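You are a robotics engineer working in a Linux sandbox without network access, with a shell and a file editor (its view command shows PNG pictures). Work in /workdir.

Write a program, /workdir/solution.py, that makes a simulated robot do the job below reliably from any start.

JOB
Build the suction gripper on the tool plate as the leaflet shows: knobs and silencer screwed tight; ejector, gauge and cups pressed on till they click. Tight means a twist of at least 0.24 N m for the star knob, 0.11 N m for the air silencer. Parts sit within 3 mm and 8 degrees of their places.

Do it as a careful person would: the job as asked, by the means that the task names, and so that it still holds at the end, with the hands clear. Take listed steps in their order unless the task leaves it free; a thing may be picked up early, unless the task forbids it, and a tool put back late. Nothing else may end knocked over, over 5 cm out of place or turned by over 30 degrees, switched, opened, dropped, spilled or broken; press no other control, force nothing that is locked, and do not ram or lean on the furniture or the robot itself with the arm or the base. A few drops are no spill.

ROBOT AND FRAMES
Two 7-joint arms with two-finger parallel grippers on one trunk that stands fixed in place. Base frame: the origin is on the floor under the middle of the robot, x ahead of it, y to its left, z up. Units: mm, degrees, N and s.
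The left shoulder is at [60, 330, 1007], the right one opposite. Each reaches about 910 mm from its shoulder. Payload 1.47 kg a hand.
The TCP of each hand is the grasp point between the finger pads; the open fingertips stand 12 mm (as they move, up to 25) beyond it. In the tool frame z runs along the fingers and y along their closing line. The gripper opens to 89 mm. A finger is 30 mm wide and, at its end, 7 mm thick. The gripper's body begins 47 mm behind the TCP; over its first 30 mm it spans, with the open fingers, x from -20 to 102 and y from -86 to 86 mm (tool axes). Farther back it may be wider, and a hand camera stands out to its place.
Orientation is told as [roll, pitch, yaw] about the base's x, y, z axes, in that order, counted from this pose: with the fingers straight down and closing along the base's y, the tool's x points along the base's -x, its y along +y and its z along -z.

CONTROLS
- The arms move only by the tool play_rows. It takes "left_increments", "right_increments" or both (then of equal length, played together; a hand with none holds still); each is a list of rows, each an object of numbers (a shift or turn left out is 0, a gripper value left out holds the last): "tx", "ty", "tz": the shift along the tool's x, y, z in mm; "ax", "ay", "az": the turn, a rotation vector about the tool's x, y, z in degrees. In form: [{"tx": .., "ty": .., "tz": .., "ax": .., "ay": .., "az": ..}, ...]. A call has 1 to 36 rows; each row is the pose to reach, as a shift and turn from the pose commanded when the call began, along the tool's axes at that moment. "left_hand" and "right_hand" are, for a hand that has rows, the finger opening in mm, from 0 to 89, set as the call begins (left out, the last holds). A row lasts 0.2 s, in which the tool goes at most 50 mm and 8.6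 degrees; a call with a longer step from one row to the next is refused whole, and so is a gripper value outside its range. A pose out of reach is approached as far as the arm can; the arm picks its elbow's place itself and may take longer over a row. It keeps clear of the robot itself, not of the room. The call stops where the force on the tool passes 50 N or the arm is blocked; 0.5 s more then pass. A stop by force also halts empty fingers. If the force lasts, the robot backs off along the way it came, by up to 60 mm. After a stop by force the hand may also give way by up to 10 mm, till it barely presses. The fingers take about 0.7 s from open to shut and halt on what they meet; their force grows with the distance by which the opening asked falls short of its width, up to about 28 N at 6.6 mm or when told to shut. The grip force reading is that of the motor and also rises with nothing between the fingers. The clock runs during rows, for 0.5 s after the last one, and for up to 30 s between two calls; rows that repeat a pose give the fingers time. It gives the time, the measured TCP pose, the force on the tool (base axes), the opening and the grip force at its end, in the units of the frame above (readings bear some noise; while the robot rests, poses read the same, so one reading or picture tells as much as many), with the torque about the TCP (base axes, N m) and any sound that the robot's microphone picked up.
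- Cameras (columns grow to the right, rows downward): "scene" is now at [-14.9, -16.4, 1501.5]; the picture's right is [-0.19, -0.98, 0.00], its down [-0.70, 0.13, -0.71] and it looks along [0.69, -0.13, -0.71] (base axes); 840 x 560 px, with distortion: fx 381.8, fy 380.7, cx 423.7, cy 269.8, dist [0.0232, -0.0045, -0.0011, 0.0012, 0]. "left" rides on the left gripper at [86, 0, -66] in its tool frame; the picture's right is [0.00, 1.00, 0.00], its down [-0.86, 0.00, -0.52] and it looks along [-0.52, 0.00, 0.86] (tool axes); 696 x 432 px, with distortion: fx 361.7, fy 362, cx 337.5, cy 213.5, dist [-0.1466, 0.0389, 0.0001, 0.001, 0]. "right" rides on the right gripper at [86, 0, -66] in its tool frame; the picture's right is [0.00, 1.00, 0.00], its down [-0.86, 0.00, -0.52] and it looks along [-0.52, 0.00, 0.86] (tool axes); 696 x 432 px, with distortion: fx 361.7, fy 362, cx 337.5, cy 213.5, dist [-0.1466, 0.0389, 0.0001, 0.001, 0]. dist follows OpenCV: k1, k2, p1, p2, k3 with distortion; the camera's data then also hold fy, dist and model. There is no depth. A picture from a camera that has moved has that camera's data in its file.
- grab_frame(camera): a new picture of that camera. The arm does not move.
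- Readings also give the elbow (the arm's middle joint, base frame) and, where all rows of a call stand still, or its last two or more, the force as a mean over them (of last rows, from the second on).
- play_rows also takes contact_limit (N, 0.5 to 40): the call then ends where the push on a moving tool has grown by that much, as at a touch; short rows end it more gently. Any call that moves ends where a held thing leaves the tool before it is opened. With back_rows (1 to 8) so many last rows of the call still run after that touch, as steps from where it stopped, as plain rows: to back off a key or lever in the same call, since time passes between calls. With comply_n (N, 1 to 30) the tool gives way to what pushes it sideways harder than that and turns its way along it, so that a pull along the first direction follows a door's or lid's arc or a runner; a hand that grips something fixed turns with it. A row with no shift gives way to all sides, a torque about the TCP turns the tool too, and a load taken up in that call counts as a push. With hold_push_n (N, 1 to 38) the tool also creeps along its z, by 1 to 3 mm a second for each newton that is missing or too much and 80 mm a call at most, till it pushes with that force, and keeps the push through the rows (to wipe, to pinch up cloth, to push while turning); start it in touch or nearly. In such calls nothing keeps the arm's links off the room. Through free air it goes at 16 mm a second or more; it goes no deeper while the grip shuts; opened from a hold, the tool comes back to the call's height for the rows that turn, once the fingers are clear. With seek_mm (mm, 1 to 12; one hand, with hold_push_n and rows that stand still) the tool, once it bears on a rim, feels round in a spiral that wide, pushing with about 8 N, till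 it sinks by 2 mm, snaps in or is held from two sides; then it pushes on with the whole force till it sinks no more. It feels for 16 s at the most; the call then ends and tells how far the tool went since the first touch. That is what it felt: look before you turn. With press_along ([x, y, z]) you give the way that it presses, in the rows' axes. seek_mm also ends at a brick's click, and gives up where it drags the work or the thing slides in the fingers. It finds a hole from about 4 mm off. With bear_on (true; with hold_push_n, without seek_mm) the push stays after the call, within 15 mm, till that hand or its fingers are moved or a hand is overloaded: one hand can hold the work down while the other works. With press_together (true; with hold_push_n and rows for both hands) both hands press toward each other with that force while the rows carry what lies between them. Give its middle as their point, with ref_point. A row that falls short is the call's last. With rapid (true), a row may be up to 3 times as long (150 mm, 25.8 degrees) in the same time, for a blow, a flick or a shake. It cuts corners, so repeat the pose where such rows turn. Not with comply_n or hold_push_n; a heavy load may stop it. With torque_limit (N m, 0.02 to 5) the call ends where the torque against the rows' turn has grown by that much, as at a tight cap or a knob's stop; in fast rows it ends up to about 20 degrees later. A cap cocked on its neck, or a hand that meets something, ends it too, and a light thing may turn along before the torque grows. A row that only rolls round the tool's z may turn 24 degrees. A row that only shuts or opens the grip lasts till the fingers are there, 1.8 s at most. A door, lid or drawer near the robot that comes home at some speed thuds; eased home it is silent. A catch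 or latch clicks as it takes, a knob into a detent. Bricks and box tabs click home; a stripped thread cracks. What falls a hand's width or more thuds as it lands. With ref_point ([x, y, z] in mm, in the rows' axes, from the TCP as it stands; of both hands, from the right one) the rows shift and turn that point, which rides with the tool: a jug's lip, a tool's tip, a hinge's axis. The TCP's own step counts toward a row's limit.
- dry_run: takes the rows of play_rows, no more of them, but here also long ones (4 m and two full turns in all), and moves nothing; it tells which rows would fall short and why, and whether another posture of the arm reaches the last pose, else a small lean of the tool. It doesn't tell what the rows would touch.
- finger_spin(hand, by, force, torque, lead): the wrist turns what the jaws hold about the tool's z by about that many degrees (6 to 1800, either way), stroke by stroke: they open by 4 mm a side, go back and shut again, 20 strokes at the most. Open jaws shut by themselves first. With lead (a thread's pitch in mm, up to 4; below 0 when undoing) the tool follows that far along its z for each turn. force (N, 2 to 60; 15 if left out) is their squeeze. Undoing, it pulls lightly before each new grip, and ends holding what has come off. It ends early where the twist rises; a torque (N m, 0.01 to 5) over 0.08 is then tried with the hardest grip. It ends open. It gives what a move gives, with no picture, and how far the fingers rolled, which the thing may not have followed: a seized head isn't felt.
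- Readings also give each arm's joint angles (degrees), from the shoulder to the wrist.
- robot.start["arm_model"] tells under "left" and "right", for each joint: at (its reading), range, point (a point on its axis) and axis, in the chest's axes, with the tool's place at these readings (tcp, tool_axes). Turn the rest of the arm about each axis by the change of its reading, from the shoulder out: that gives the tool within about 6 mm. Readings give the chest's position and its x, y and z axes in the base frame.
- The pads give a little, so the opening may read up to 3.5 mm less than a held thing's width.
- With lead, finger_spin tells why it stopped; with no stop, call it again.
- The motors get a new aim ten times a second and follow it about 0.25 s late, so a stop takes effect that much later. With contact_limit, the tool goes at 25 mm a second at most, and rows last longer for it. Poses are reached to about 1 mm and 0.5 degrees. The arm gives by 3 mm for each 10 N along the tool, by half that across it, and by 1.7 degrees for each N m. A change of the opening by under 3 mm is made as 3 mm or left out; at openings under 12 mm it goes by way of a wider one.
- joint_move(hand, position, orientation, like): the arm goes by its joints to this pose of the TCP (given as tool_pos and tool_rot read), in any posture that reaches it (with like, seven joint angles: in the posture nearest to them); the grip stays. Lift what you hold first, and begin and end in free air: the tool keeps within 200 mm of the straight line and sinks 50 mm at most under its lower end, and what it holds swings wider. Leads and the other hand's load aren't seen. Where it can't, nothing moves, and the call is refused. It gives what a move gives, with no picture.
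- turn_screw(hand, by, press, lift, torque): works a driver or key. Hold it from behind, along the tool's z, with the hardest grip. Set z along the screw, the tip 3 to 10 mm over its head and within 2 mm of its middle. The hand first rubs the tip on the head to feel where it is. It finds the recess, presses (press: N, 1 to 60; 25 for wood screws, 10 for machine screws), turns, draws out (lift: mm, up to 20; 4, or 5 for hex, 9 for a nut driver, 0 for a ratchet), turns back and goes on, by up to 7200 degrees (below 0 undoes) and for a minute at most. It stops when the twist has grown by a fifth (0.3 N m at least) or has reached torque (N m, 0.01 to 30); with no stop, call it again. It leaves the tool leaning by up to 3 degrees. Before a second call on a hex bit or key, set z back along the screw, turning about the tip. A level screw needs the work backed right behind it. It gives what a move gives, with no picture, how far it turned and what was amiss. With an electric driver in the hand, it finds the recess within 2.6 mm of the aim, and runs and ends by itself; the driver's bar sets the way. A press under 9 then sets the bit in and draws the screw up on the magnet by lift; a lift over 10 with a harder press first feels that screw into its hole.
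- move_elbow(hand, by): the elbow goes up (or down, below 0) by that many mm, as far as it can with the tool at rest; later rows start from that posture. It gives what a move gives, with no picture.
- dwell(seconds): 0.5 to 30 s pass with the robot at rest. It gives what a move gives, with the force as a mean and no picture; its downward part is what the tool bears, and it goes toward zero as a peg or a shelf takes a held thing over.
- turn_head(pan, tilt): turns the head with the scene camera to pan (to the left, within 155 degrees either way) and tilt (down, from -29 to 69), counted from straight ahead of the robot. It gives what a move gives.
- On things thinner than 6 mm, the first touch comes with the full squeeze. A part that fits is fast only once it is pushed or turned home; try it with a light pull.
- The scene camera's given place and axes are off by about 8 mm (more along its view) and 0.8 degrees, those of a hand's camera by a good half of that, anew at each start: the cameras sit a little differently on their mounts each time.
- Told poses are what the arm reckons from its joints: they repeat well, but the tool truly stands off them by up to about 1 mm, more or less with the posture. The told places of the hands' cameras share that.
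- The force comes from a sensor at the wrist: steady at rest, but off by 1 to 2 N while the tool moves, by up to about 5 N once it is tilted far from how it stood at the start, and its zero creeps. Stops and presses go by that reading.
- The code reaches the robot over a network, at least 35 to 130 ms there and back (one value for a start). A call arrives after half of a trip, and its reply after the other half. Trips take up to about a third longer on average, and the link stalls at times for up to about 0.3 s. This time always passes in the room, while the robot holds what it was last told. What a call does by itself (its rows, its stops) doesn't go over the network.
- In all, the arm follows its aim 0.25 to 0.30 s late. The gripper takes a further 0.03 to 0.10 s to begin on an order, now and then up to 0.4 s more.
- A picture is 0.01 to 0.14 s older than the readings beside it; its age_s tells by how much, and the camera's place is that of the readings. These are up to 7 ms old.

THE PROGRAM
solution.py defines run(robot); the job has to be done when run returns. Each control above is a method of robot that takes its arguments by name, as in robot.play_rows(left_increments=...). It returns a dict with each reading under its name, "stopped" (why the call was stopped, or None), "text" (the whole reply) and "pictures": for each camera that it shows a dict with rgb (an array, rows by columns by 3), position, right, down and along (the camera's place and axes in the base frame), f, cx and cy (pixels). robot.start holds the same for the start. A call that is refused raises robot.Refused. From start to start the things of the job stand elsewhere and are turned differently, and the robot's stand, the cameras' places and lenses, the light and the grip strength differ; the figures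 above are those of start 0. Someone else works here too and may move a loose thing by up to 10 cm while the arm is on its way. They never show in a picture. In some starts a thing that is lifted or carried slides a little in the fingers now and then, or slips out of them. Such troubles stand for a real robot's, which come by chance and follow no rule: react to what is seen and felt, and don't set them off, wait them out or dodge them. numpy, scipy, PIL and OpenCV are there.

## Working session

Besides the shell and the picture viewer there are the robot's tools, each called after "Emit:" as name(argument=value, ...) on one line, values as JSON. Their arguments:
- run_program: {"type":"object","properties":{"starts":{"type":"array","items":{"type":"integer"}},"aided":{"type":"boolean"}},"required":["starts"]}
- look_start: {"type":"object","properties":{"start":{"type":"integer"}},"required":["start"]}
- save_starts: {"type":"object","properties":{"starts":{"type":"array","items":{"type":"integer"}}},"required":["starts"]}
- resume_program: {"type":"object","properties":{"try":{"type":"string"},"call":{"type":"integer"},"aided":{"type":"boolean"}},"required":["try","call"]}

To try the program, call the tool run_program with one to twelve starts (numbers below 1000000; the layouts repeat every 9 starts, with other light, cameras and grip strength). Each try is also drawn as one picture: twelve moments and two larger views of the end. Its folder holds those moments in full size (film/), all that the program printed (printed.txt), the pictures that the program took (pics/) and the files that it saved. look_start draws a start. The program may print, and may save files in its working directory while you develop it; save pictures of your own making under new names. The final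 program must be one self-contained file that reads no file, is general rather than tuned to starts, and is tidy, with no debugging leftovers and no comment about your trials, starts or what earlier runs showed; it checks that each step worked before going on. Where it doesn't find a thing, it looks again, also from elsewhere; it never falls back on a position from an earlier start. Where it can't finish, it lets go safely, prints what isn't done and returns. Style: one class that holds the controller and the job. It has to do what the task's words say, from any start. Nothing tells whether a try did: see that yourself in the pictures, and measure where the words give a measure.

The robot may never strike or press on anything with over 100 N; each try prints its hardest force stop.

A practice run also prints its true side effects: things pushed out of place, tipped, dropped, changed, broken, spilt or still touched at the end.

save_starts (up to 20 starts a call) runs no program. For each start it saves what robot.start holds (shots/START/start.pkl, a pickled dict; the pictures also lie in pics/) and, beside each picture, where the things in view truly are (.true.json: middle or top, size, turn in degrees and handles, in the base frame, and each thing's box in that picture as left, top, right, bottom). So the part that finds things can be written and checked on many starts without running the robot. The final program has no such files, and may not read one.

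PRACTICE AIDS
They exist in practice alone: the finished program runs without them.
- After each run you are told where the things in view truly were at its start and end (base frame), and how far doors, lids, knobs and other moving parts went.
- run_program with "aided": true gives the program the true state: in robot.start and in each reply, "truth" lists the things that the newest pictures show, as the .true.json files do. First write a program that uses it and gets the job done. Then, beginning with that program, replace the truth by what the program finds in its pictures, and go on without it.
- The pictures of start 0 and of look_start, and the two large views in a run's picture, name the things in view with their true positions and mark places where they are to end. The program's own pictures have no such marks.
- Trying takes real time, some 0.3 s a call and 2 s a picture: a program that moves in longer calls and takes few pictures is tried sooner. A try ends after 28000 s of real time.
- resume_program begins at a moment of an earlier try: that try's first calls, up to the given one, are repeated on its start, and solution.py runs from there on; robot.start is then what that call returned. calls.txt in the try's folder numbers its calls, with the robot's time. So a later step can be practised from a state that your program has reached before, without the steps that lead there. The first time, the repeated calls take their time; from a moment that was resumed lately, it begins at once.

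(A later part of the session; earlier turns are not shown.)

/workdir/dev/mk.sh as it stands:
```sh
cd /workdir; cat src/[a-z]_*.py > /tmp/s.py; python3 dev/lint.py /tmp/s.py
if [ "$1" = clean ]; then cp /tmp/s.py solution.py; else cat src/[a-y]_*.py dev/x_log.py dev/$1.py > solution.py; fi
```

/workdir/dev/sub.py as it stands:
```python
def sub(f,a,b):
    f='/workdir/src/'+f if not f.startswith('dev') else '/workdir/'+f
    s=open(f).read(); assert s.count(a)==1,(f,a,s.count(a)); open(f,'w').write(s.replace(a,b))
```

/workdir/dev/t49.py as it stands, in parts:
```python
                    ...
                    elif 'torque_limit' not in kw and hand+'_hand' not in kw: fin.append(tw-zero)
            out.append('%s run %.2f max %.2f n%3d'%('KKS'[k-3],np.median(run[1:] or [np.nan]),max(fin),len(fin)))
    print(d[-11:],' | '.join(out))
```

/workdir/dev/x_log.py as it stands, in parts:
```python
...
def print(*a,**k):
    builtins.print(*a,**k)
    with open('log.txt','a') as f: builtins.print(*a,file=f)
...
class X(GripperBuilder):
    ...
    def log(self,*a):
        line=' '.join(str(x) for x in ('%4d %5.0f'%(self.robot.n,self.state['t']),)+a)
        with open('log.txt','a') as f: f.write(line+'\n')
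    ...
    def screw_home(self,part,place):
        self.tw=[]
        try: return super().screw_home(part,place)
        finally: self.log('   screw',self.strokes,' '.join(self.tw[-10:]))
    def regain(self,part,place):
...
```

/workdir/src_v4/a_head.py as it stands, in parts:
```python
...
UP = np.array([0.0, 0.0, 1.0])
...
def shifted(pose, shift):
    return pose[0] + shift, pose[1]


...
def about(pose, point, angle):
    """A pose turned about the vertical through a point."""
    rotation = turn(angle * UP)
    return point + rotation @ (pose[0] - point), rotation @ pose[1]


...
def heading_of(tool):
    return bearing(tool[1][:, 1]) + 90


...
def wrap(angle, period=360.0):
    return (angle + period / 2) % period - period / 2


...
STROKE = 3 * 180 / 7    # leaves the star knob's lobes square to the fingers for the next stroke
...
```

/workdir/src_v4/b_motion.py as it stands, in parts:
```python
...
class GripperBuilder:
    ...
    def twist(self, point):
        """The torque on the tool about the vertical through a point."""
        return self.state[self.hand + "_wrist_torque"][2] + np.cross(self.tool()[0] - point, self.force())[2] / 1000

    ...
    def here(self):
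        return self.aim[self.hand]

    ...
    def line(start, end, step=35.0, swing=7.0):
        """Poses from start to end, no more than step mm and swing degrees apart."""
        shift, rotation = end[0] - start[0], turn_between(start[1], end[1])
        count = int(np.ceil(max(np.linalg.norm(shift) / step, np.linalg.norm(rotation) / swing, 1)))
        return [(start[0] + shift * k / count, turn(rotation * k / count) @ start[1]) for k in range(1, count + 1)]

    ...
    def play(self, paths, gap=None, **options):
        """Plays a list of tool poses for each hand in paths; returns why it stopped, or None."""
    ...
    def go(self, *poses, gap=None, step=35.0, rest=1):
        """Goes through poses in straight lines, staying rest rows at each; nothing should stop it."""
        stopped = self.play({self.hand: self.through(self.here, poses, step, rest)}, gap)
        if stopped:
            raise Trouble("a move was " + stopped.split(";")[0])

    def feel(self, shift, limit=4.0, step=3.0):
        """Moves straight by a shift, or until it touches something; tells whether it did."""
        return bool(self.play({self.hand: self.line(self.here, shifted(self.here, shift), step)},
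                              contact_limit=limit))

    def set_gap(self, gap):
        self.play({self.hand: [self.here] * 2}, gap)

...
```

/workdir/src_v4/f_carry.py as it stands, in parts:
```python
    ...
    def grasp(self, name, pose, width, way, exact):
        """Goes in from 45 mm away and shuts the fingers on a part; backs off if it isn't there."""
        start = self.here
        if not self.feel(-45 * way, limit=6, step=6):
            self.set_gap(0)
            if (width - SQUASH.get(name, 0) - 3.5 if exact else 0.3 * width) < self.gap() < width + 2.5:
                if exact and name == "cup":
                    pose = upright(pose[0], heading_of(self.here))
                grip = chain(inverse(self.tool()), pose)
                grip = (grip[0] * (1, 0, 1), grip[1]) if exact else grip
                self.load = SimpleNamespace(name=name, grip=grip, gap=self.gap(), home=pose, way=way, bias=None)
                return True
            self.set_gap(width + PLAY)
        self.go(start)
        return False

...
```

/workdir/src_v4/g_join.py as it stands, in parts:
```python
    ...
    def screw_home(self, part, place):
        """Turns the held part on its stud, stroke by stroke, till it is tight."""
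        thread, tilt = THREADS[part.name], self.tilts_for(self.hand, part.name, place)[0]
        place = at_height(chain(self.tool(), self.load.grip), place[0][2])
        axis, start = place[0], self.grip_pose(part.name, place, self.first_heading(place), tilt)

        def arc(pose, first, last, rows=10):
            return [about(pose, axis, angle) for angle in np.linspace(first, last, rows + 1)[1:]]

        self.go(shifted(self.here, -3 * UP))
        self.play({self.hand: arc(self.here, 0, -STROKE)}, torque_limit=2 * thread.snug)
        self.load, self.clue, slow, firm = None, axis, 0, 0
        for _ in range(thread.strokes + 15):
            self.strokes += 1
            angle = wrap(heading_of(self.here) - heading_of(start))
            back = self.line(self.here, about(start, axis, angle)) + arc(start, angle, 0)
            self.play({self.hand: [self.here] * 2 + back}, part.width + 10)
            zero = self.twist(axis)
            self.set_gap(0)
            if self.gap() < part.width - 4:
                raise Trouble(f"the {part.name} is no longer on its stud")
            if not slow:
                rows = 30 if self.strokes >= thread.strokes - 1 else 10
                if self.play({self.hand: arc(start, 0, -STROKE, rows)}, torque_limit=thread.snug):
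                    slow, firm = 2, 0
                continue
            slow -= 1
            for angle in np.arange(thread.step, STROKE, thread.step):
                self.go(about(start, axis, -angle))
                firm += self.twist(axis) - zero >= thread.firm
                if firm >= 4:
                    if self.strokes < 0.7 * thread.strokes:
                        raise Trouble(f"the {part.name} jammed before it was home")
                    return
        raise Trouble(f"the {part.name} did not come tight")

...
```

```bash
cd /workdir; sed -i 's/max(fin),len/max(fin or [np.nan]),len/' dev/t49.py; python3 dev/t49.py 029 030 031; grep -B2 -A2 " screw " runs/029_start11/log.txt | cut -c1-160
```

```text
029_start10 K run 0.03 max 0.62 n  9 | K run -0.00 max 0.68 n  9 | S run -0.02 max 0.40 n  8
029_start11 K run 0.04 max 0.73 n 10 | K run nan max nan n  0 | K run 0.01 max 0.55 n  8 | S run -0.00 max 0.43 n 10
029_start12 K run -0.09 max 0.59 n 61 | K run -0.04 max 0.47 n  7 | S run -0.08 max 0.39 n 59
029_start13 K run 0.03 max 0.57 n 12 | K run 0.06 max 0.74 n  8 | S run 0.03 max 0.51 n  7
029_start14 K run 0.07 max 0.51 n  7 | K run 0.03 max 0.52 n  7 | S run 0.01 max 0.48 n  8
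029_start15 K run -0.03 max 0.48 n 22 | K run -0.02 max 0.65 n  8 | S run -0.03 max 0.45 n  5
029_start16 K run 0.09 max 0.68 n  8 | K run 0.08 max 0.76 n 10 | S run 0.10 max 0.48 n  9
029_start17 K run -0.02 max 0.72 n 10 | K run 0.02 max 0.68 n  9 | S run 0.01 max 0.49 n  7
/029_start9 K run -0.02 max 0.69 n 32 | K run -0.06 max 0.61 n 30 | S run -0.04 max 0.39 n  5
030_start18 K run -0.05 max 0.62 n  7 | K run -0.08 max 0.56 n  7 | S run -0.11 max 0.52 n  9
030_start19 K run -0.14 max 0.72 n  7 | K run -0.17 max 0.52 n  9 | S run -0.15 max 0.50 n  5
030_start20 K run -0.02 max 0.55 n  9 | K run -0.01 max 0.59 n  9 | S run -0.01 max 0.43 n  6
030_start21 K run 0.02 max 0.74 n  8
030_start22 K run -0.02 max 0.58 n 10 | K run -0.01 max 0.61 n 13 | S run -0.06 max 0.43 n  7
030_start23 K run -0.09 max 0.45 n  7 | K run -0.06 max 0.42 n  9 | S run -0.08 max 0.44 n  5
030_start24 K run -0.05 max 0.54 n  7 | K run -0.05 max 0.51 n  9 | S run -0.07 max 0.52 n  5
030_start25 K run 0.16 max 0.75 n  8 | K run 0.18 max 0.62 n  9 | S run 0.14 max 0.46 n 11
030_start26 K run 0.04 max 0.63 n  8 | K run 0.09 max 0.66 n  8 | S run 0.05 max 0.54 n  7
030_start27 K run -0.01 max 0.63 n 11 | K run -0.02 max 0.51 n  9 | S run 0.00 max 0.35 n 10
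030_start28 K run 0.06 max 0.63 n  8 | K run 0.06 max 0.56 n  8 | S run 0.05 max 0.44 n  9
030_start29 K run -0.12 max 0.65 n  7 | K run -0.13 max 0.61 n  6 | S run -0.12 max 0.48 n  5
031_start21 K run 0.02 max 0.64 n 11 | K run 0.02 max 0.50 n  9 | S run 0.02 max 0.41 n  8
031_start23 K run -0.12 max 0.51 n  9 | K run -0.06 max 0.51 n 10 | S run -0.10 max 0.50 n  5
031_start28 K run 0.03 max 0.62 n  9 | K run 0.04 max 0.56 n  7 | S run 0.04 max 0.46 n  8
031_start30 K run 0.06 max 0.68 n 13 | K run 0.03 max 0.48 n  9 | S run 0.01 max 0.43 n  9
031_start31 K run -0.02 max 0.47 n  7 | K run -0.01 max 0.70 n  8 | S run -0.01 max 0.53 n  7
031_start32 K run 0.02 max 0.44 n  6 | K run 0.04 max 0.70 n  9 | S run 0.04 max 0.50 n  7
031_start33 K run 0.08 max 0.56 n230 | K run 0.10 max 0.64 n 21 | S run 0.11 max 0.30 n192
031_start34 K run 0.13 max 0.63 n  8 | K run 0.13 max 0.64 n  6 | S run 0.03 max 0.45 n  6
031_start35 K run 0.01 max 0.60 n 12 | K run -0.04 max 0.62 n  9 | S run -0.06 max 0.50 n  8
031_start36 K run 0.20 max 0.57 n  8 | K run 0.20 max 0.76 n  8 | S run 0.19 max 0.54 n  8
031_start37 K run 0.06 max 0.64 n  8 | K run -0.02 max 0.62 n 10 | S run -0.02 max 0.50 n  9
031_start38 K run 0.07 max 0.70 n  9 | K run 0.02 max 0.59 n  7 | S run -0.01 max 0.43 n  8
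 180   267    measure #36 [ 0.2 -0.4  0. ] -0.3  hd 13
 185   273      lower [-0.6  0.6  7.5] F [0.2 0.6 0.8] gap 34.4
 279   512    screw 28 -0.03 0.06 0.07 0.17 0.42 0.51 0.30 0.71 0.18 0.43
 281   514 == cp 4 real 414 cpu 13
 281   514 STEP 4 knob [-70.   0.  16.]
--
 303   543      lower [-0.   0.5  7.4] F [0.3 0.9 0.6] gap 34.4
 305   547    ! ['left hand out of reach, approached as far as the arm can: row 9 (row 9: joint 7 at its end (1 is at the shoulder); short by 0.0 mm and 5.0 deg
 305   547    screw 0 
Trouble: a pose is out of reach.
 305   547    set down (626.5 321.6 740.3 y-119 t0)
--
 316   569    SWING left [  -3   68  100   74   84  -78 -136] [ -2 -14   0 137   3  26  -5] [ 600.   -12.2 1000.3] [ 559.9  350.  1009.9] None by travel
 320   576    REGAIN True
 412   807    screw 28 -0.05 -0.03 -0.05 0.08 0.23 0.26 0.41 0.50 0.42 0.42
 414   810 == cp 5 real 637 cpu 21
 414   810 STEP 5 silencer [  0. -25.  26.]
--
 429   830    measure #44 [ 0.3 -0.3  0. ] -0.1  hd 9
 434   837      lower [0.  0.3 4.7] F [0.6 0.8 0.6] gap 24.4
 486   964    screw 14 0.01 0.11 0.10 0.18 0.18 0.18 0.39 0.36 0.44 0.39
 488   967 == cp 6 real 766 cpu 22
 488   967 STEP 6 gauge [ 0. 29. 26.]
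```

```bash
cd /workdir; python3 - <<'E'
import sys; sys.path.insert(0,'dev')
from sub import sub
sub('g_join.py','''        self.go(shifted(self.here, -3 * UP))
        self.play({self.hand: arc(self.here, 0, -STROKE)}, torque_limit=2 * thread.snug)
        self.load, self.clue, slow, firm = None, axis, 0, 0
        for _ in range(thread.strokes + 15):
            self.strokes += 1
            angle = wrap(heading_of(self.here) - heading_of(start))
            back = self.line(self.here, about(start, axis, angle)) + arc(start, angle, 0)
            self.play({self.hand: [self.here] * 2 + back}, part.width + 10)
            zero = self.twist(axis)
            self.set_gap(0)
''','''        def idle_twist(goal):
            """Swings the open fingers round the part; returns the twist that the sensor then reads."""
            angle = wrap(heading_of(self.here) - heading_of(start))
            swing = self.line(self.here, about(start, axis, angle)) + arc(start, angle, goal)
            self.play({self.hand: [self.here] * 2 + swing}, part.width + 10)
            return self.twist(axis)

        self.go(shifted(self.here, -3 * UP))
        self.play({self.hand: arc(self.here, 0, -STROKE)}, torque_limit=2 * thread.snug)
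        self.load, self.clue, slow, firm = None, axis, 0, 0
        angles = np.linspace(-STROKE, 0, 6)
        drift = np.poly1d(np.polyfit(angles, [idle_twist(angle) for angle in angles], 2) * (1, 1, 0))
        for _ in range(thread.strokes + 15):
            self.strokes += 1
            zero = idle_twist(0)
            self.set_gap(0)
''')
sub('g_join.py','''                if self.play({self.hand: arc(start, 0, -STROKE, rows)}, torque_limit=thread.snug):
''','''                if self.play({self.hand: arc(start, 0, -STROKE, rows)},
                             torque_limit=thread.snug + 0.6 * max(drift(angles))):
''')
sub('g_join.py','''                firm += self.twist(axis) - zero >= thread.firm
''','''                firm += self.twist(axis) - zero - drift(-angle) >= thread.firm
''')
sub('g_join.py','''        """Turns the held part on its stud, stroke by stroke, till it is tight."""
''','''        """Turns the held part on its stud, stroke by stroke, till it is tight.

        The twist that the sensor reads drifts as the hand turns; an empty stroke measures by how much.
        """
''')
sub('f_carry.py','''        if not self.feel(-45 * way, limit=6, step=6):
            self.set_gap(0)
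''','''        if self.feel(-45 * way, limit=6, step=6):
            self.go(shifted(self.here, 1.5 * way))
        if np.linalg.norm(self.here[0] - start[0]) > 41:
            self.set_gap(0)
''')
E
python3 - <<'E'
import pickle,numpy as np
H=pickle.load(open('/workdir/runs/031_start36/hist.pkl','rb'))
for n,k,kw,r in H:
    if 420<n<446 and k=='play_rows': print(n,kw.get('torque_limit'),kw.get('left_hand'),r['stopped'] and 'S',r['left_ft_force'],r['left_wrist_torque'],r['left_tool_rot'][2],[l for l in r['text'].split('\n') if 'torque' in l and not l.startswith(('left_','right_'))])
E
```

```text
421 0.2 None None [-2.6, -1.6, -0.3] [-0.06, -0.21, 0.08] 115.2 []
422 None 45.0 None [-1.3, 0.7, -0.5] [-0.06, -0.22, -0.1] -167.0 []
423 None 0.0 None [-0.9, 0.7, -0.4] [-0.06, -0.18, -0.09] -167.5 []
424 0.2 None None [-0.4, -2.1, 0.0] [0.0, -0.22, 0.14] 115.2 []
425 None 45.0 None [-1.1, 0.9, -0.6] [-0.05, -0.2, -0.1] -167.4 []
426 None 0.0 None [-1.2, 0.4, -0.5] [-0.03, -0.22, -0.05] -167.4 []
427 0.2 None None [-2.4, -1.7, -0.3] [-0.07, -0.25, 0.12] 115.5 []
428 None 45.0 None [-1.0, 1.0, -0.6] [-0.08, -0.18, -0.12] -167.1 []
429 None 0.0 None [-0.9, 0.2, -0.3] [-0.05, -0.17, -0.1] -167.2 []
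430 0.2 None None [-2.8, -1.9, 0.0] [-0.02, -0.17, 0.1] 115.4 []
431 None 45.0 None [-1.2, 0.2, -0.5] [-0.01, -0.21, -0.07] -167.2 []
432 None 0.0 None [-1.1, 0.9, -0.2] [-0.08, -0.17, -0.13] -167.3 []
433 0.2 None None [-2.8, -1.5, 0.1] [0.0, -0.2, 0.11] 115.4 []
434 None 45.0 None [-1.6, 0.6, -0.6] [-0.04, -0.26, -0.09] -167.3 []
435 None 0.0 None [-1.4, 0.7, -0.5] [-0.06, -0.23, -0.1] -167.4 []
436 0.2 None None [-2.8, -1.6, -0.4] [-0.04, -0.24, 0.08] 115.4 []
437 None 45.0 None [-1.8, 1.0, -0.6] [-0.09, -0.26, -0.13] -167.4 []
438 None 0.0 None [-1.6, 0.7, -0.6] [-0.06, -0.22, -0.1] -167.4 []
439 0.2 None None [-2.8, -1.4, -0.1] [-0.08, -0.19, 0.12] 115.2 []
440 None 45.0 None [-0.9, 1.1, -0.6] [-0.09, -0.18, -0.12] -167.6 []
441 None 0.0 None [-1.2, 0.7, -0.6] [-0.07, -0.21, -0.1] -167.4 []
442 0.2 None None [-3.2, -1.5, -0.3] [-0.05, -0.18, 0.1] 115.2 []
443 None 45.0 None [-1.8, 0.5, -0.6] [-0.02, -0.28, -0.1] -167.4 []
444 None 0.0 None [-1.4, 0.5, -0.6] [-0.04, -0.24, -0.11] -167.5 []
445 0.2 None None [-2.2, -1.8, -0.3] [-0.1, -0.17, 0.08] 115.3 []
```

```bash
cd /workdir; python3 - <<'E'
import sys; sys.path.insert(0,'dev')
from sub import sub
sub('g_join.py','''                if self.play({self.hand: arc(start, 0, -STROKE, rows)},
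                             torque_limit=thread.snug + 0.6 * max(drift(angles))):
''','''                if self.play({self.hand: arc(start, 0, -STROKE, rows)}, torque_limit=thread.snug):
''')
sub('dev/x_log.py','''self.log('   screw',self.strokes,' '.join(self.tw[-10:]))''','''self.log('   screw',self.strokes,' '.join(self.tw[:6]),'|',' '.join(self.tw[-10:]))''')
E
sh dev/mk.sh full
```

```text
unused globals ['PIN_TOP', '_', 'lobe', 'skeleton']
```

Emit:
run_program(starts=[33,36,39,40,41,42,43,44,45,46,47,48], aided=true)

```text
start 33: the program ran to its end; ended at 1973 s after 1274 calls; force stops 0; side effects: none; picture: runs/032_start33/film.png
truly, at the start (base frame, mm): cup arm middle [638.0, 132.0, 778.0], turned -10.0 degrees; guide bush middle [599.0, -76.0, 748.0], turned 63.0 degrees; coil spring middle [531.0, -65.0, 753.0], turned 50.0 degrees; guide bush middle [653.0, -142.0, 748.0], turned 79.0 degrees; coil spring middle [549.0, -166.0, 753.0], turned 88.0 degrees; cup arm middle [731.0, 219.0, 778.0], turned 1.0 degrees; guide bush middle [584.0, -204.0, 748.0], turned 116.0 degrees; coil spring middle [702.0, -203.0, 753.0], turned 84.0 degrees; guide bush middle [539.0, -372.0, 748.0], turned 72.0 degrees; coil spring middle [555.0, -278.0, 753.0], turned 118.0 degrees; star knob middle [533.0, 296.0, 751.0], turned 118.0 degrees; suction cup middle [715.0, -147.0, 760.0], turned 103.0 degrees; suction cup middle [701.0, -258.0, 760.0], turned 90.0 degrees; star knob middle [716.0, 285.0, 751.0], turned 77.0 degrees; suction cup middle [804.0, -239.0, 760.0], turned 107.0 degrees; suction cup middle [743.0, -343.0, 760.0], turned 70.0 degrees
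truly, at the end (base frame, mm): cup arm middle [780.0, -19.0, 823.0], turned -90.0 degrees; guide bush middle [640.0, 77.0, 814.0], turned 104.0 degrees; coil spring middle [780.0, 77.0, 835.0], turned 47.0 degrees; guide bush middle [641.0, -117.0, 814.0], turned -1.0 degrees; coil spring middle [780.0, -117.0, 835.0], turned 89.0 degrees; cup arm middle [640.0, -20.0, 823.0], turned -90.0 degrees; guide bush middle [780.0, -117.0, 814.0], turned 105.0 degrees; coil spring middle [641.0, -116.0, 835.0], turned 35.0 degrees; guide bush middle [780.0, 78.0, 814.0], turned 109.0 degrees; coil spring middle [639.0, 77.0, 835.0], turned 137.0 degrees; star knob middle [640.0, -20.0, 812.0], turned 101.0 degrees; suction cup middle [780.0, 78.0, 868.0], turned 123.0 degrees; suction cup middle [640.0, 77.0, 868.0], turned 120.0 degrees; star knob middle [780.0, -20.0, 812.0], turned 51.0 degrees; suction cup middle [780.0, -116.0, 868.0], turned 118.0 degrees; suction cup middle [640.0, -117.0, 868.0], turned 91.0 degrees
Trouble: a part slipped out of the fingers.
The suction gripper is built.

start 36: the program ran to its end; ended at 1547 s after 904 calls; force stops 0; side effects: none; picture: runs/032_start36/film.png
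truly, at the start (base frame, mm): cup arm middle [673.0, 124.0, 778.0], turned 30.0 degrees; guide bush middle [611.0, -167.0, 748.0], turned 86.0 degrees; coil spring middle [611.0, -103.0, 753.0], turned 106.0 degrees; guide bush middle [550.0, -179.0, 748.0], turned 103.0 degrees; coil spring middle [529.0, -226.0, 753.0], turned 95.0 degrees; cup arm middle [750.0, 245.0, 778.0], turned -3.0 degrees; guide bush middle [530.0, -301.0, 748.0], turned 67.0 degrees; coil spring middle [656.0, -265.0, 753.0], turned 64.0 degrees; guide bush middle [550.0, -356.0, 748.0], turned 119.0 degrees; coil spring middle [749.0, -297.0, 753.0], turned 79.0 degrees; star knob middle [532.0, 306.0, 751.0], turned 61.0 degrees; suction cup middle [739.0, -249.0, 760.0], turned 88.0 degrees; suction cup middle [587.0, -254.0, 760.0], turned 85.0 degrees; star knob middle [544.0, 388.0, 751.0], turned 120.0 degrees; suction cup middle [700.0, -155.0, 760.0], turned 113.0 degrees; suction cup middle [719.0, -365.0, 760.0], turned 117.0 degrees
truly, at the end (base frame, mm): cup arm middle [780.0, -20.0, 823.0], turned -90.0 degrees; guide bush middle [640.0, -117.0, 814.0], turned 57.0 degrees; coil spring middle [780.0, 77.0, 835.0], turned 97.0 degrees; guide bush middle [640.0, 77.0, 814.0], turned 152.0 degrees; coil spring middle [780.0, -117.0, 835.0], turned 115.0 degrees; cup arm middle [640.0, -20.0, 823.0], turned -90.0 degrees; guide bush middle [780.0, -117.0, 814.0], turned 87.0 degrees; coil spring middle [640.0, 77.0, 835.0], turned 95.0 degrees; guide bush middle [780.0, 77.0, 814.0], turned 149.0 degrees; coil spring middle [641.0, -117.0, 835.0], turned 10.0 degrees; star knob middle [640.0, -20.0, 812.0], turned 21.0 degrees; suction cup middle [640.0, 77.0, 868.0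], turned 119.0 degrees; suction cup middle [780.0, 77.0, 868.0], turned 106.0 degrees; star knob middle [780.0, -20.0, 812.0], turned 84.0 degrees; suction cup middle [640.0, -117.0, 868.0], turned 64.0 degrees; suction cup middle [780.0, -117.0, 868.0], turned 137.0 degrees
The suction gripper is built.

start 39: the program ran to its end; ended at 1560 s after 911 calls; force stops 0; side effects: none; picture: runs/032_start39/film.png
truly, at the start (base frame, mm): cup arm middle [702.0, 125.0, 778.0], turned 12.0 degrees; guide bush middle [535.0, -188.0, 748.0], turned 98.0 degrees; coil spring middle [676.0, -184.0, 753.0], turned 75.0 degrees; guide bush middle [588.0, -189.0, 748.0], turned 64.0 degrees; coil spring middle [532.0, -236.0, 753.0], turned 113.0 degrees; cup arm middle [736.0, 249.0, 778.0], turned 9.0 degrees; guide bush middle [513.0, -282.0, 748.0], turned 71.0 degrees; coil spring middle [564.0, -301.0, 753.0], turned 117.0 degrees; guide bush middle [678.0, -453.0, 748.0], turned 68.0 degrees; coil spring middle [519.0, -382.0, 753.0], turned 54.0 degrees; star knob middle [544.0, 235.0, 751.0], turned 56.0 degrees; suction cup middle [735.0, -236.0, 760.0], turned 92.0 degrees; suction cup middle [704.0, -334.0, 760.0], turned 87.0 degrees; star knob middle [564.0, 421.0, 751.0], turned 114.0 degrees; suction cup middle [738.0, -155.0, 760.0], turned 64.0 degrees; suction cup middle [787.0, -345.0, 760.0], turned 97.0 degrees
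truly, at the end (base frame, mm): cup arm middle [780.0, -20.0, 823.0], turned -90.0 degrees; guide bush middle [640.0, -117.0, 814.0], turned 109.0 degrees; coil spring middle [640.0, -117.0, 835.0], turned 55.0 degrees; guide bush middle [640.0, 77.0, 814.0], turned 94.0 degrees; coil spring middle [779.0, 78.0, 835.0], turned 134.0 degrees; cup arm middle [640.0, -20.0, 823.0], turned -90.0 degrees; guide bush middle [781.0, -117.0, 814.0], turned 82.0 degrees; coil spring middle [781.0, -116.0, 835.0], turned 147.0 degrees; guide bush middle [779.0, 77.0, 814.0], turned 108.0 degrees; coil spring middle [640.0, 78.0, 835.0], turned 95.0 degrees; star knob middle [640.0, -20.0, 812.0], turned 47.0 degrees; suction cup middle [640.0, 77.0, 868.0], turned 112.0 degrees; suction cup middle [779.0, 77.0, 868.0], turned 117.0 degrees; star knob middle [780.0, -20.0, 812.0], turned 81.0 degrees; suction cup middle [640.0, -117.0, 868.0], turned 6.0 degrees; suction cup middle [781.0, -117.0, 868.0], turned 118.0 degrees
The suction gripper is built.

start 40: the program ran to its end; ended at 1555 s after 930 calls; force stops 0; side effects: none; picture: runs/032_start40/film.png
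truly, at the start (base frame, mm): cup arm middle [732.0, 144.0, 778.0], turned -4.0 degrees; guide bush middle [625.0, -95.0, 748.0], turned 120.0 degrees; coil spring middle [621.0, -211.0, 753.0], turned 121.0 degrees; guide bush middle [593.0, -146.0, 748.0], turned 100.0 degrees; coil spring middle [555.0, -143.0, 753.0], turned 67.0 degrees; cup arm middle [828.0, 246.0, 778.0], turned 5.0 degrees; guide bush middle [512.0, -328.0, 748.0], turned 95.0 degrees; coil spring middle [648.0, -318.0, 753.0], turned 74.0 degrees; guide bush middle [597.0, -285.0, 748.0], turned 106.0 degrees; coil spring middle [599.0, -352.0, 753.0], turned 65.0 degrees; star knob middle [594.0, 269.0, 751.0], turned 121.0 degrees; suction cup middle [698.0, -154.0, 760.0], turned 94.0 degrees; suction cup middle [697.0, -255.0, 760.0], turned 80.0 degrees; star knob middle [521.0, 332.0, 751.0], turned 87.0 degrees; suction cup middle [786.0, -200.0, 760.0], turned 91.0 degrees; suction cup middle [740.0, -358.0, 760.0], turned 77.0 degrees
truly, at the end (base frame, mm): cup arm middle [780.0, -20.0, 823.0], turned -90.0 degrees; guide bush middle [780.0, -117.0, 814.0], turned 100.0 degrees; coil spring middle [639.0, 78.0, 835.0], turned 140.0 degrees; guide bush middle [640.0, -117.0, 814.0], turned 120.0 degrees; coil spring middle [781.0, 77.0, 835.0], turned 77.0 degrees; cup arm middle [640.0, -20.0, 823.0], turned -90.0 degrees; guide bush middle [780.0, 77.0, 814.0], turned 125.0 degrees; coil spring middle [780.0, -116.0, 835.0], turned 95.0 degrees; guide bush middle [640.0, 77.0, 814.0], turned 145.0 degrees; coil spring middle [640.0, -117.0, 835.0], turned 84.0 degrees; star knob middle [780.0, -20.0, 812.0], turned 104.0 degrees; suction cup middle [640.0, -117.0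, 868.0], turned 44.0 degrees; suction cup middle [780.0, -117.0, 868.0], turned 90.0 degrees; star knob middle [640.0, -20.0, 812.0], turned 46.0 degrees; suction cup middle [640.0, 77.0, 868.0], turned 71.0 degrees; suction cup middle [780.0, 77.0, 868.0], turned 108.0 degrees
The suction gripper is built.

start 41: the program ran to its end; ended at 1652 s after 944 calls; force stops 0; side effects: none; picture: runs/032_start41/film.png
truly, at the start (base frame, mm): cup arm middle [674.0, 141.0, 778.0], turned 17.0 degrees; guide bush middle [585.0, -191.0, 748.0], turned 103.0 degrees; coil spring middle [563.0, -114.0, 753.0], turned 82.0 degrees; guide bush middle [573.0, -273.0, 748.0], turned 56.0 degrees; coil spring middle [743.0, -263.0, 753.0], turned 54.0 degrees; cup arm middle [681.0, 245.0, 778.0], turned -4.0 degrees; guide bush middle [530.0, -284.0, 748.0], turned 58.0 degrees; coil spring middle [629.0, -267.0, 753.0], turned 100.0 degrees; guide bush middle [571.0, -378.0, 748.0], turned 96.0 degrees; coil spring middle [631.0, -429.0, 753.0], turned 93.0 degrees; star knob middle [544.0, 335.0, 751.0], turned 95.0 degrees; suction cup middle [712.0, -161.0, 760.0], turned 108.0 degrees; suction cup middle [690.0, -347.0, 760.0], turned 93.0 degrees; star knob middle [576.0, 396.0, 751.0], turned 74.0 degrees; suction cup middle [817.0, -121.0, 760.0], turned 107.0 degrees; suction cup middle [765.0, -359.0, 760.0], turned 61.0 degrees
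truly, at the end (base frame, mm): cup arm middle [780.0, -20.0, 823.0], turned -90.0 degrees; guide bush middle [641.0, -117.0, 814.0], turned 113.0 degrees; coil spring middle [780.0, -116.0, 835.0], turned 82.0 degrees; guide bush middle [780.0, 78.0, 814.0], turned 76.0 degrees; coil spring middle [640.0, -117.0, 835.0], turned 64.0 degrees; cup arm middle [640.0, -20.0, 823.0], turned -90.0 degrees; guide bush middle [780.0, -116.0, 814.0], turned 67.0 degrees; coil spring middle [639.0, 77.0, 835.0], turned 109.0 degrees; guide bush middle [640.0, 77.0, 814.0], turned 146.0 degrees; coil spring middle [780.0, 77.0, 835.0], turned 123.0 degrees; star knob middle [780.0, -20.0, 812.0], turned 78.0 degrees; suction cup middle [640.0, -117.0, 868.0], turned 69.0 degrees; suction cup middle [780.0, 77.0, 868.0], turned 123.0 degrees; star knob middle [640.0, -20.0, 812.0], turned 47.0 degrees; suction cup middle [780.0, -117.0, 868.0], turned 98.0 degrees; suction cup middle [640.0, 77.0, 868.0], turned 99.0 degrees
Trouble: a part slipped out of the fingers.
The suction gripper is built.

start 42: the program ran to its end; ended at 1509 s after 921 calls; force stops 0; side effects: none; picture: runs/032_start42/film.png
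truly, at the start (base frame, mm): cup arm middle [638.0, 132.0, 778.0], turned -10.0 degrees; guide bush middle [599.0, -76.0, 748.0], turned 63.0 degrees; coil spring middle [531.0, -65.0, 753.0], turned 50.0 degrees; guide bush middle [653.0, -142.0, 748.0], turned 79.0 degrees; coil spring middle [549.0, -166.0, 753.0], turned 88.0 degrees; cup arm middle [731.0, 219.0, 778.0], turned 1.0 degrees; guide bush middle [584.0, -204.0, 748.0], turned 116.0 degrees; coil spring middle [702.0, -203.0, 753.0], turned 84.0 degrees; guide bush middle [539.0, -372.0, 748.0], turned 72.0 degrees; coil spring middle [555.0, -278.0, 753.0], turned 118.0 degrees; star knob middle [533.0, 296.0, 751.0], turned 118.0 degrees; suction cup middle [715.0, -147.0, 760.0], turned 103.0 degrees; suction cup middle [701.0, -258.0, 760.0], turned 90.0 degrees; star knob middle [716.0, 285.0, 751.0], turned 77.0 degrees; suction cup middle [804.0, -239.0, 760.0], turned 107.0 degrees; suction cup middle [743.0, -343.0, 760.0], turned 70.0 degrees
truly, at the end (base frame, mm): cup arm middle [780.0, -19.0, 823.0], turned -90.0 degrees; guide bush middle [640.0, 77.0, 814.0], turned 103.0 degrees; coil spring middle [780.0, 78.0, 835.0], turned 50.0 degrees; guide bush middle [641.0, -117.0, 814.0], turned 0.0 degrees; coil spring middle [781.0, -116.0, 835.0], turned 89.0 degrees; cup arm middle [640.0, -20.0, 823.0], turned -90.0 degrees; guide bush middle [781.0, -116.0, 814.0], turned 106.0 degrees; coil spring middle [641.0, -116.0, 835.0], turned 114.0 degrees; guide bush middle [780.0, 78.0, 814.0], turned 103.0 degrees; coil spring middle [640.0, 78.0, 835.0], turned 127.0 degrees; star knob middle [640.0, -20.0, 812.0], turned 98.0 degrees; suction cup middle [779.0, 78.0, 868.0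], turned 122.0 degrees; suction cup middle [640.0, 77.0, 868.0], turned 120.0 degrees; star knob middle [780.0, -20.0, 812.0], turned 52.0 degrees; suction cup middle [781.0, -116.0, 868.0], turned 118.0 degrees; suction cup middle [640.0, -117.0, 868.0], turned 90.0 degrees
The suction gripper is built.

start 43: the program ran to its end; ended at 1935 s after 1364 calls; force stops 0; side effects: none; picture: runs/032_start43/film.png
truly, at the start (base frame, mm): cup arm middle [719.0, 122.0, 778.0], turned 18.0 degrees; guide bush middle [638.0, -169.0, 748.0], turned 74.0 degrees; coil spring middle [725.0, -136.0, 753.0], turned 92.0 degrees; guide bush middle [570.0, -158.0, 748.0], turned 74.0 degrees; coil spring middle [602.0, -255.0, 753.0], turned 76.0 degrees; cup arm middle [696.0, 241.0, 778.0], turned 2.0 degrees; guide bush middle [525.0, -281.0, 748.0], turned 100.0 degrees; coil spring middle [575.0, -205.0, 753.0], turned 118.0 degrees; guide bush middle [561.0, -352.0, 748.0], turned 80.0 degrees; coil spring middle [568.0, -310.0, 753.0], turned 59.0 degrees; star knob middle [598.0, 328.0, 751.0], turned 74.0 degrees; suction cup middle [705.0, -203.0, 760.0], turned 91.0 degrees; suction cup middle [687.0, -274.0, 760.0], turned 80.0 degrees; star knob middle [584.0, 389.0, 751.0], turned 106.0 degrees; suction cup middle [773.0, -221.0, 760.0], turned 92.0 degrees; suction cup middle [700.0, -368.0, 760.0], turned 116.0 degrees
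truly, at the end (base frame, mm): cup arm middle [780.0, -20.0, 823.0], turned -90.0 degrees; guide bush middle [640.0, -117.0, 814.0], turned 54.0 degrees; coil spring middle [640.0, -117.0, 835.0], turned 52.0 degrees; guide bush middle [780.0, -117.0, 814.0], turned 74.0 degrees; coil spring middle [780.0, 77.0, 835.0], turned 97.0 degrees; cup arm middle [640.0, -20.0, 823.0], turned -90.0 degrees; guide bush middle [779.0, 77.0, 814.0], turned 120.0 degrees; coil spring middle [640.0, 77.0, 835.0], turned 128.0 degrees; guide bush middle [640.0, 77.0, 814.0], turned 110.0 degrees; coil spring middle [781.0, -117.0, 835.0], turned 69.0 degrees; star knob middle [640.0, -20.0, 812.0], turned 47.0 degrees; suction cup middle [640.0, -117.0, 868.0], turned 91.0 degrees; suction cup middle [640.0, 77.0, 868.0], turned 120.0 degrees; star knob middle [780.0, -20.0, 812.0], turned 80.0 degrees; suction cup middle [780.0, 77.0, 868.0], turned 112.0 degrees; suction cup middle [781.0, -117.0, 868.0], turned 136.0 degrees
The suction gripper is built.

start 44: the program ran to its end; ended at 1543 s after 926 calls; force stops 0; side effects: none; picture: runs/032_start44/film.png
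truly, at the start (base frame, mm): cup arm middle [686.0, 136.0, 778.0], turned 16.0 degrees; guide bush middle [543.0, -136.0, 748.0], turned 80.0 degrees; coil spring middle [643.0, -145.0, 753.0], turned 80.0 degrees; guide bush middle [558.0, -273.0, 748.0], turned 108.0 degrees; coil spring middle [522.0, -223.0, 753.0], turned 57.0 degrees; cup arm middle [701.0, 243.0, 778.0], turned 2.0 degrees; guide bush middle [520.0, -269.0, 748.0], turned 82.0 degrees; coil spring middle [648.0, -326.0, 753.0], turned 86.0 degrees; guide bush middle [686.0, -364.0, 748.0], turned 101.0 degrees; coil spring middle [564.0, -337.0, 753.0], turned 75.0 degrees; star knob middle [525.0, 259.0, 751.0], turned 69.0 degrees; suction cup middle [744.0, -144.0, 760.0], turned 82.0 degrees; suction cup middle [584.0, -196.0, 760.0], turned 78.0 degrees; star knob middle [580.0, 396.0, 751.0], turned 84.0 degrees; suction cup middle [690.0, -251.0, 760.0], turned 108.0 degrees; suction cup middle [785.0, -309.0, 760.0], turned 56.0 degrees
truly, at the end (base frame, mm): cup arm middle [780.0, -20.0, 823.0], turned -90.0 degrees; guide bush middle [779.0, 78.0, 814.0], turned 82.0 degrees; coil spring middle [640.0, -116.0, 835.0], turned 31.0 degrees; guide bush middle [641.0, 77.0, 814.0], turned 139.0 degrees; coil spring middle [641.0, 78.0, 835.0], turned 77.0 degrees; cup arm middle [640.0, -20.0, 823.0], turned -90.0 degrees; guide bush middle [640.0, -117.0, 814.0], turned 92.0 degrees; coil spring middle [780.0, 78.0, 835.0], turned 107.0 degrees; guide bush middle [780.0, -117.0, 814.0], turned 141.0 degrees; coil spring middle [780.0, -116.0, 835.0], turned 85.0 degrees; star knob middle [780.0, -20.0, 812.0], turned 51.0 degrees; suction cup middle [640.0, 77.0, 868.0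], turned 101.0 degrees; suction cup middle [640.0, -117.0, 868.0], turned 89.0 degrees; star knob middle [640.0, -20.0, 812.0], turned 46.0 degrees; suction cup middle [780.0, -117.0, 868.0], turned 119.0 degrees; suction cup middle [780.0, 77.0, 868.0], turned 86.0 degrees
The suction gripper is built.

start 45: the program ran to its end; ended at 1593 s after 933 calls; force stops 0; side effects: none; picture: runs/032_start45/film.png
truly, at the start (base frame, mm): cup arm middle [673.0, 124.0, 778.0], turned 30.0 degrees; guide bush middle [611.0, -167.0, 748.0], turned 86.0 degrees; coil spring middle [611.0, -103.0, 753.0], turned 106.0 degrees; guide bush middle [550.0, -178.0, 748.0], turned 103.0 degrees; coil spring middle [530.0, -226.0, 753.0], turned 95.0 degrees; cup arm middle [750.0, 246.0, 778.0], turned -3.0 degrees; guide bush middle [530.0, -300.0, 748.0], turned 67.0 degrees; coil spring middle [656.0, -265.0, 753.0], turned 64.0 degrees; guide bush middle [550.0, -356.0, 748.0], turned 119.0 degrees; coil spring middle [749.0, -297.0, 753.0], turned 80.0 degrees; star knob middle [532.0, 306.0, 751.0], turned 61.0 degrees; suction cup middle [739.0, -249.0, 760.0], turned 88.0 degrees; suction cup middle [587.0, -254.0, 760.0], turned 85.0 degrees; star knob middle [544.0, 389.0, 751.0], turned 120.0 degrees; suction cup middle [700.0, -155.0, 760.0], turned 114.0 degrees; suction cup middle [719.0, -365.0, 760.0], turned 117.0 degrees
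truly, at the end (base frame, mm): cup arm middle [780.0, -20.0, 823.0], turned -90.0 degrees; guide bush middle [641.0, -117.0, 814.0], turned 57.0 degrees; coil spring middle [641.0, -117.0, 835.0], turned 96.0 degrees; guide bush middle [641.0, 77.0, 814.0], turned 135.0 degrees; coil spring middle [779.0, 78.0, 835.0], turned 125.0 degrees; cup arm middle [640.0, -20.0, 823.0], turned -90.0 degrees; guide bush middle [781.0, -117.0, 814.0], turned 88.0 degrees; coil spring middle [781.0, -117.0, 835.0], turned 74.0 degrees; guide bush middle [779.0, 77.0, 814.0], turned 150.0 degrees; coil spring middle [640.0, 78.0, 835.0], turned 29.0 degrees; star knob middle [640.0, -20.0, 812.0], turned 21.0 degrees; suction cup middle [640.0, 77.0, 868.0], turned 119.0 degrees; suction cup middle [779.0, 77.0, 868.0], turned 106.0 degrees; star knob middle [780.0, -20.0, 812.0], turned 78.0 degrees; suction cup middle [640.0, -117.0, 868.0], turned 64.0 degrees; suction cup middle [781.0, -117.0, 868.0], turned 139.0 degrees
The suction gripper is built.

start 46: the program ran to its end; ended at 1570 s after 897 calls; force stops 0; side effects: none; picture: runs/032_start46/film.png
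truly, at the start (base frame, mm): cup arm middle [674.0, 128.0, 778.0], turned -29.0 degrees; guide bush middle [638.0, -148.0, 748.0], turned 60.0 degrees; coil spring middle [638.0, -204.0, 753.0], turned 57.0 degrees; guide bush middle [525.0, -154.0, 748.0], turned 55.0 degrees; coil spring middle [629.0, -289.0, 753.0], turned 124.0 degrees; cup arm middle [791.0, 247.0, 778.0], turned -3.0 degrees; guide bush middle [555.0, -216.0, 748.0], turned 66.0 degrees; coil spring middle [582.0, -286.0, 753.0], turned 59.0 degrees; guide bush middle [673.0, -405.0, 748.0], turned 111.0 degrees; coil spring middle [649.0, -334.0, 753.0], turned 53.0 degrees; star knob middle [578.0, 243.0, 751.0], turned 89.0 degrees; suction cup middle [717.0, -162.0, 760.0], turned 63.0 degrees; suction cup middle [735.0, -250.0, 760.0], turned 101.0 degrees; star knob middle [568.0, 319.0, 751.0], turned 109.0 degrees; suction cup middle [800.0, -220.0, 760.0], turned 90.0 degrees; suction cup middle [734.0, -355.0, 760.0], turned 100.0 degrees
truly, at the end (base frame, mm): cup arm middle [780.0, -20.0, 823.0], turned -90.0 degrees; guide bush middle [641.0, -117.0, 814.0], turned 1.0 degrees; coil spring middle [780.0, 77.0, 835.0], turned 77.0 degrees; guide bush middle [780.0, 77.0, 814.0], turned 66.0 degrees; coil spring middle [781.0, -117.0, 835.0], turned 134.0 degrees; cup arm middle [640.0, -20.0, 823.0], turned -90.0 degrees; guide bush middle [781.0, -117.0, 814.0], turned 76.0 degrees; coil spring middle [641.0, -117.0, 835.0], turned 79.0 degrees; guide bush middle [641.0, 77.0, 814.0], turned 162.0 degrees; coil spring middle [640.0, 77.0, 835.0], turned 83.0 degrees; star knob middle [780.0, -20.0, 812.0], turned 79.0 degrees; suction cup middle [640.0, -117.0, 868.0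], turned 23.0 degrees; suction cup middle [640.0, 77.0, 868.0], turned 131.0 degrees; star knob middle [640.0, -20.0, 812.0], turned 73.0 degrees; suction cup middle [780.0, 77.0, 868.0], turned 110.0 degrees; suction cup middle [780.0, -117.0, 868.0], turned 121.0 degrees
The suction gripper is built.

start 47: the program ran to its end; ended at 1549 s after 882 calls; force stops 0; side effects: none; picture: runs/032_start47/film.png
truly, at the start (base frame, mm): cup arm middle [671.0, 156.0, 778.0], turned 14.0 degrees; guide bush middle [527.0, -222.0, 748.0], turned 58.0 degrees; coil spring middle [693.0, -228.0, 753.0], turned 82.0 degrees; guide bush middle [694.0, -169.0, 748.0], turned 74.0 degrees; coil spring middle [623.0, -261.0, 753.0], turned 111.0 degrees; cup arm middle [666.0, 237.0, 778.0], turned 2.0 degrees; guide bush middle [571.0, -281.0, 748.0], turned 111.0 degrees; coil spring middle [522.0, -304.0, 753.0], turned 69.0 degrees; guide bush middle [578.0, -388.0, 748.0], turned 58.0 degrees; coil spring middle [753.0, -376.0, 753.0], turned 102.0 degrees; star knob middle [626.0, 320.0, 751.0], turned 74.0 degrees; suction cup middle [591.0, -127.0, 760.0], turned 127.0 degrees; suction cup middle [730.0, -290.0, 760.0], turned 100.0 degrees; star knob middle [542.0, 355.0, 751.0], turned 79.0 degrees; suction cup middle [780.0, -210.0, 760.0], turned 112.0 degrees; suction cup middle [824.0, -325.0, 760.0], turned 72.0 degrees
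truly, at the end (base frame, mm): cup arm middle [780.0, -20.0, 823.0], turned -90.0 degrees; guide bush middle [780.0, 77.0, 814.0], turned 77.0 degrees; coil spring middle [781.0, 78.0, 835.0], turned 103.0 degrees; guide bush middle [640.0, -117.0, 814.0], turned 34.0 degrees; coil spring middle [640.0, 78.0, 835.0], turned 121.0 degrees; cup arm middle [640.0, -20.0, 823.0], turned -90.0 degrees; guide bush middle [640.0, 77.0, 814.0], turned 141.0 degrees; coil spring middle [780.0, -116.0, 835.0], turned 89.0 degrees; guide bush middle [780.0, -117.0, 814.0], turned 89.0 degrees; coil spring middle [640.0, -117.0, 835.0], turned 123.0 degrees; star knob middle [640.0, -20.0, 812.0], turned 47.0 degrees; suction cup middle [640.0, 77.0, 868.0], turned 148.0 degrees; suction cup middle [780.0, -117.0, 868.0], turned 120.0 degrees; star knob middle [780.0, -20.0, 812.0], turned 52.0 degrees; suction cup middle [640.0, -117.0, 868.0], turned 73.0 degrees; suction cup middle [780.0, 77.0, 868.0], turned 102.0 degrees
The suction gripper is built.

start 48: the program ran to its end; ended at 1621 s after 936 calls; force stops 0; side effects: none; picture: runs/032_start48/film.png
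truly, at the start (base frame, mm): cup arm middle [702.0, 125.0, 778.0], turned 12.0 degrees; guide bush middle [535.0, -188.0, 748.0], turned 98.0 degrees; coil spring middle [676.0, -184.0, 753.0], turned 75.0 degrees; guide bush middle [588.0, -189.0, 748.0], turned 64.0 degrees; coil spring middle [532.0, -236.0, 753.0], turned 113.0 degrees; cup arm middle [736.0, 249.0, 778.0], turned 9.0 degrees; guide bush middle [513.0, -282.0, 748.0], turned 71.0 degrees; coil spring middle [564.0, -301.0, 753.0], turned 117.0 degrees; coil spring middle [519.0, -382.0, 753.0], turned 54.0 degrees; star knob middle [544.0, 235.0, 751.0], turned 56.0 degrees; suction cup middle [735.0, -236.0, 760.0], turned 92.0 degrees; suction cup middle [704.0, -334.0, 760.0], turned 87.0 degrees; star knob middle [564.0, 421.0, 751.0], turned 114.0 degrees; suction cup middle [738.0, -155.0, 760.0], turned 64.0 degrees; suction cup middle [787.0, -345.0, 760.0], turned 97.0 degrees; vacuum ejector middle [703.0, 393.0, 759.0], turned -74.0 degrees
truly, at the end (base frame, mm): cup arm middle [780.0, -20.0, 823.0], turned -90.0 degrees; guide bush middle [641.0, -117.0, 814.0], turned 108.0 degrees; coil spring middle [641.0, -117.0, 835.0], turned 56.0 degrees; guide bush middle [640.0, 77.0, 814.0], turned 94.0 degrees; coil spring middle [780.0, 78.0, 835.0], turned 134.0 degrees; cup arm middle [640.0, -20.0, 823.0], turned -90.0 degrees; guide bush middle [780.0, -117.0, 814.0], turned 81.0 degrees; coil spring middle [781.0, -117.0, 835.0], turned 138.0 degrees; guide bush middle [781.0, 77.0, 814.0], turned 108.0 degrees; coil spring middle [639.0, 78.0, 835.0], turned 94.0 degrees; star knob middle [640.0, -20.0, 812.0], turned 46.0 degrees; suction cup middle [640.0, -117.0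, 868.0], turned 102.0 degrees; suction cup middle [780.0, 77.0, 868.0], turned 116.0 degrees; star knob middle [780.0, -20.0, 812.0], turned 84.0 degrees; suction cup middle [640.0, 77.0, 868.0], turned 123.0 degrees; suction cup middle [780.0, -117.0, 868.0], turned 118.0 degrees
The suction gripper is built.
```

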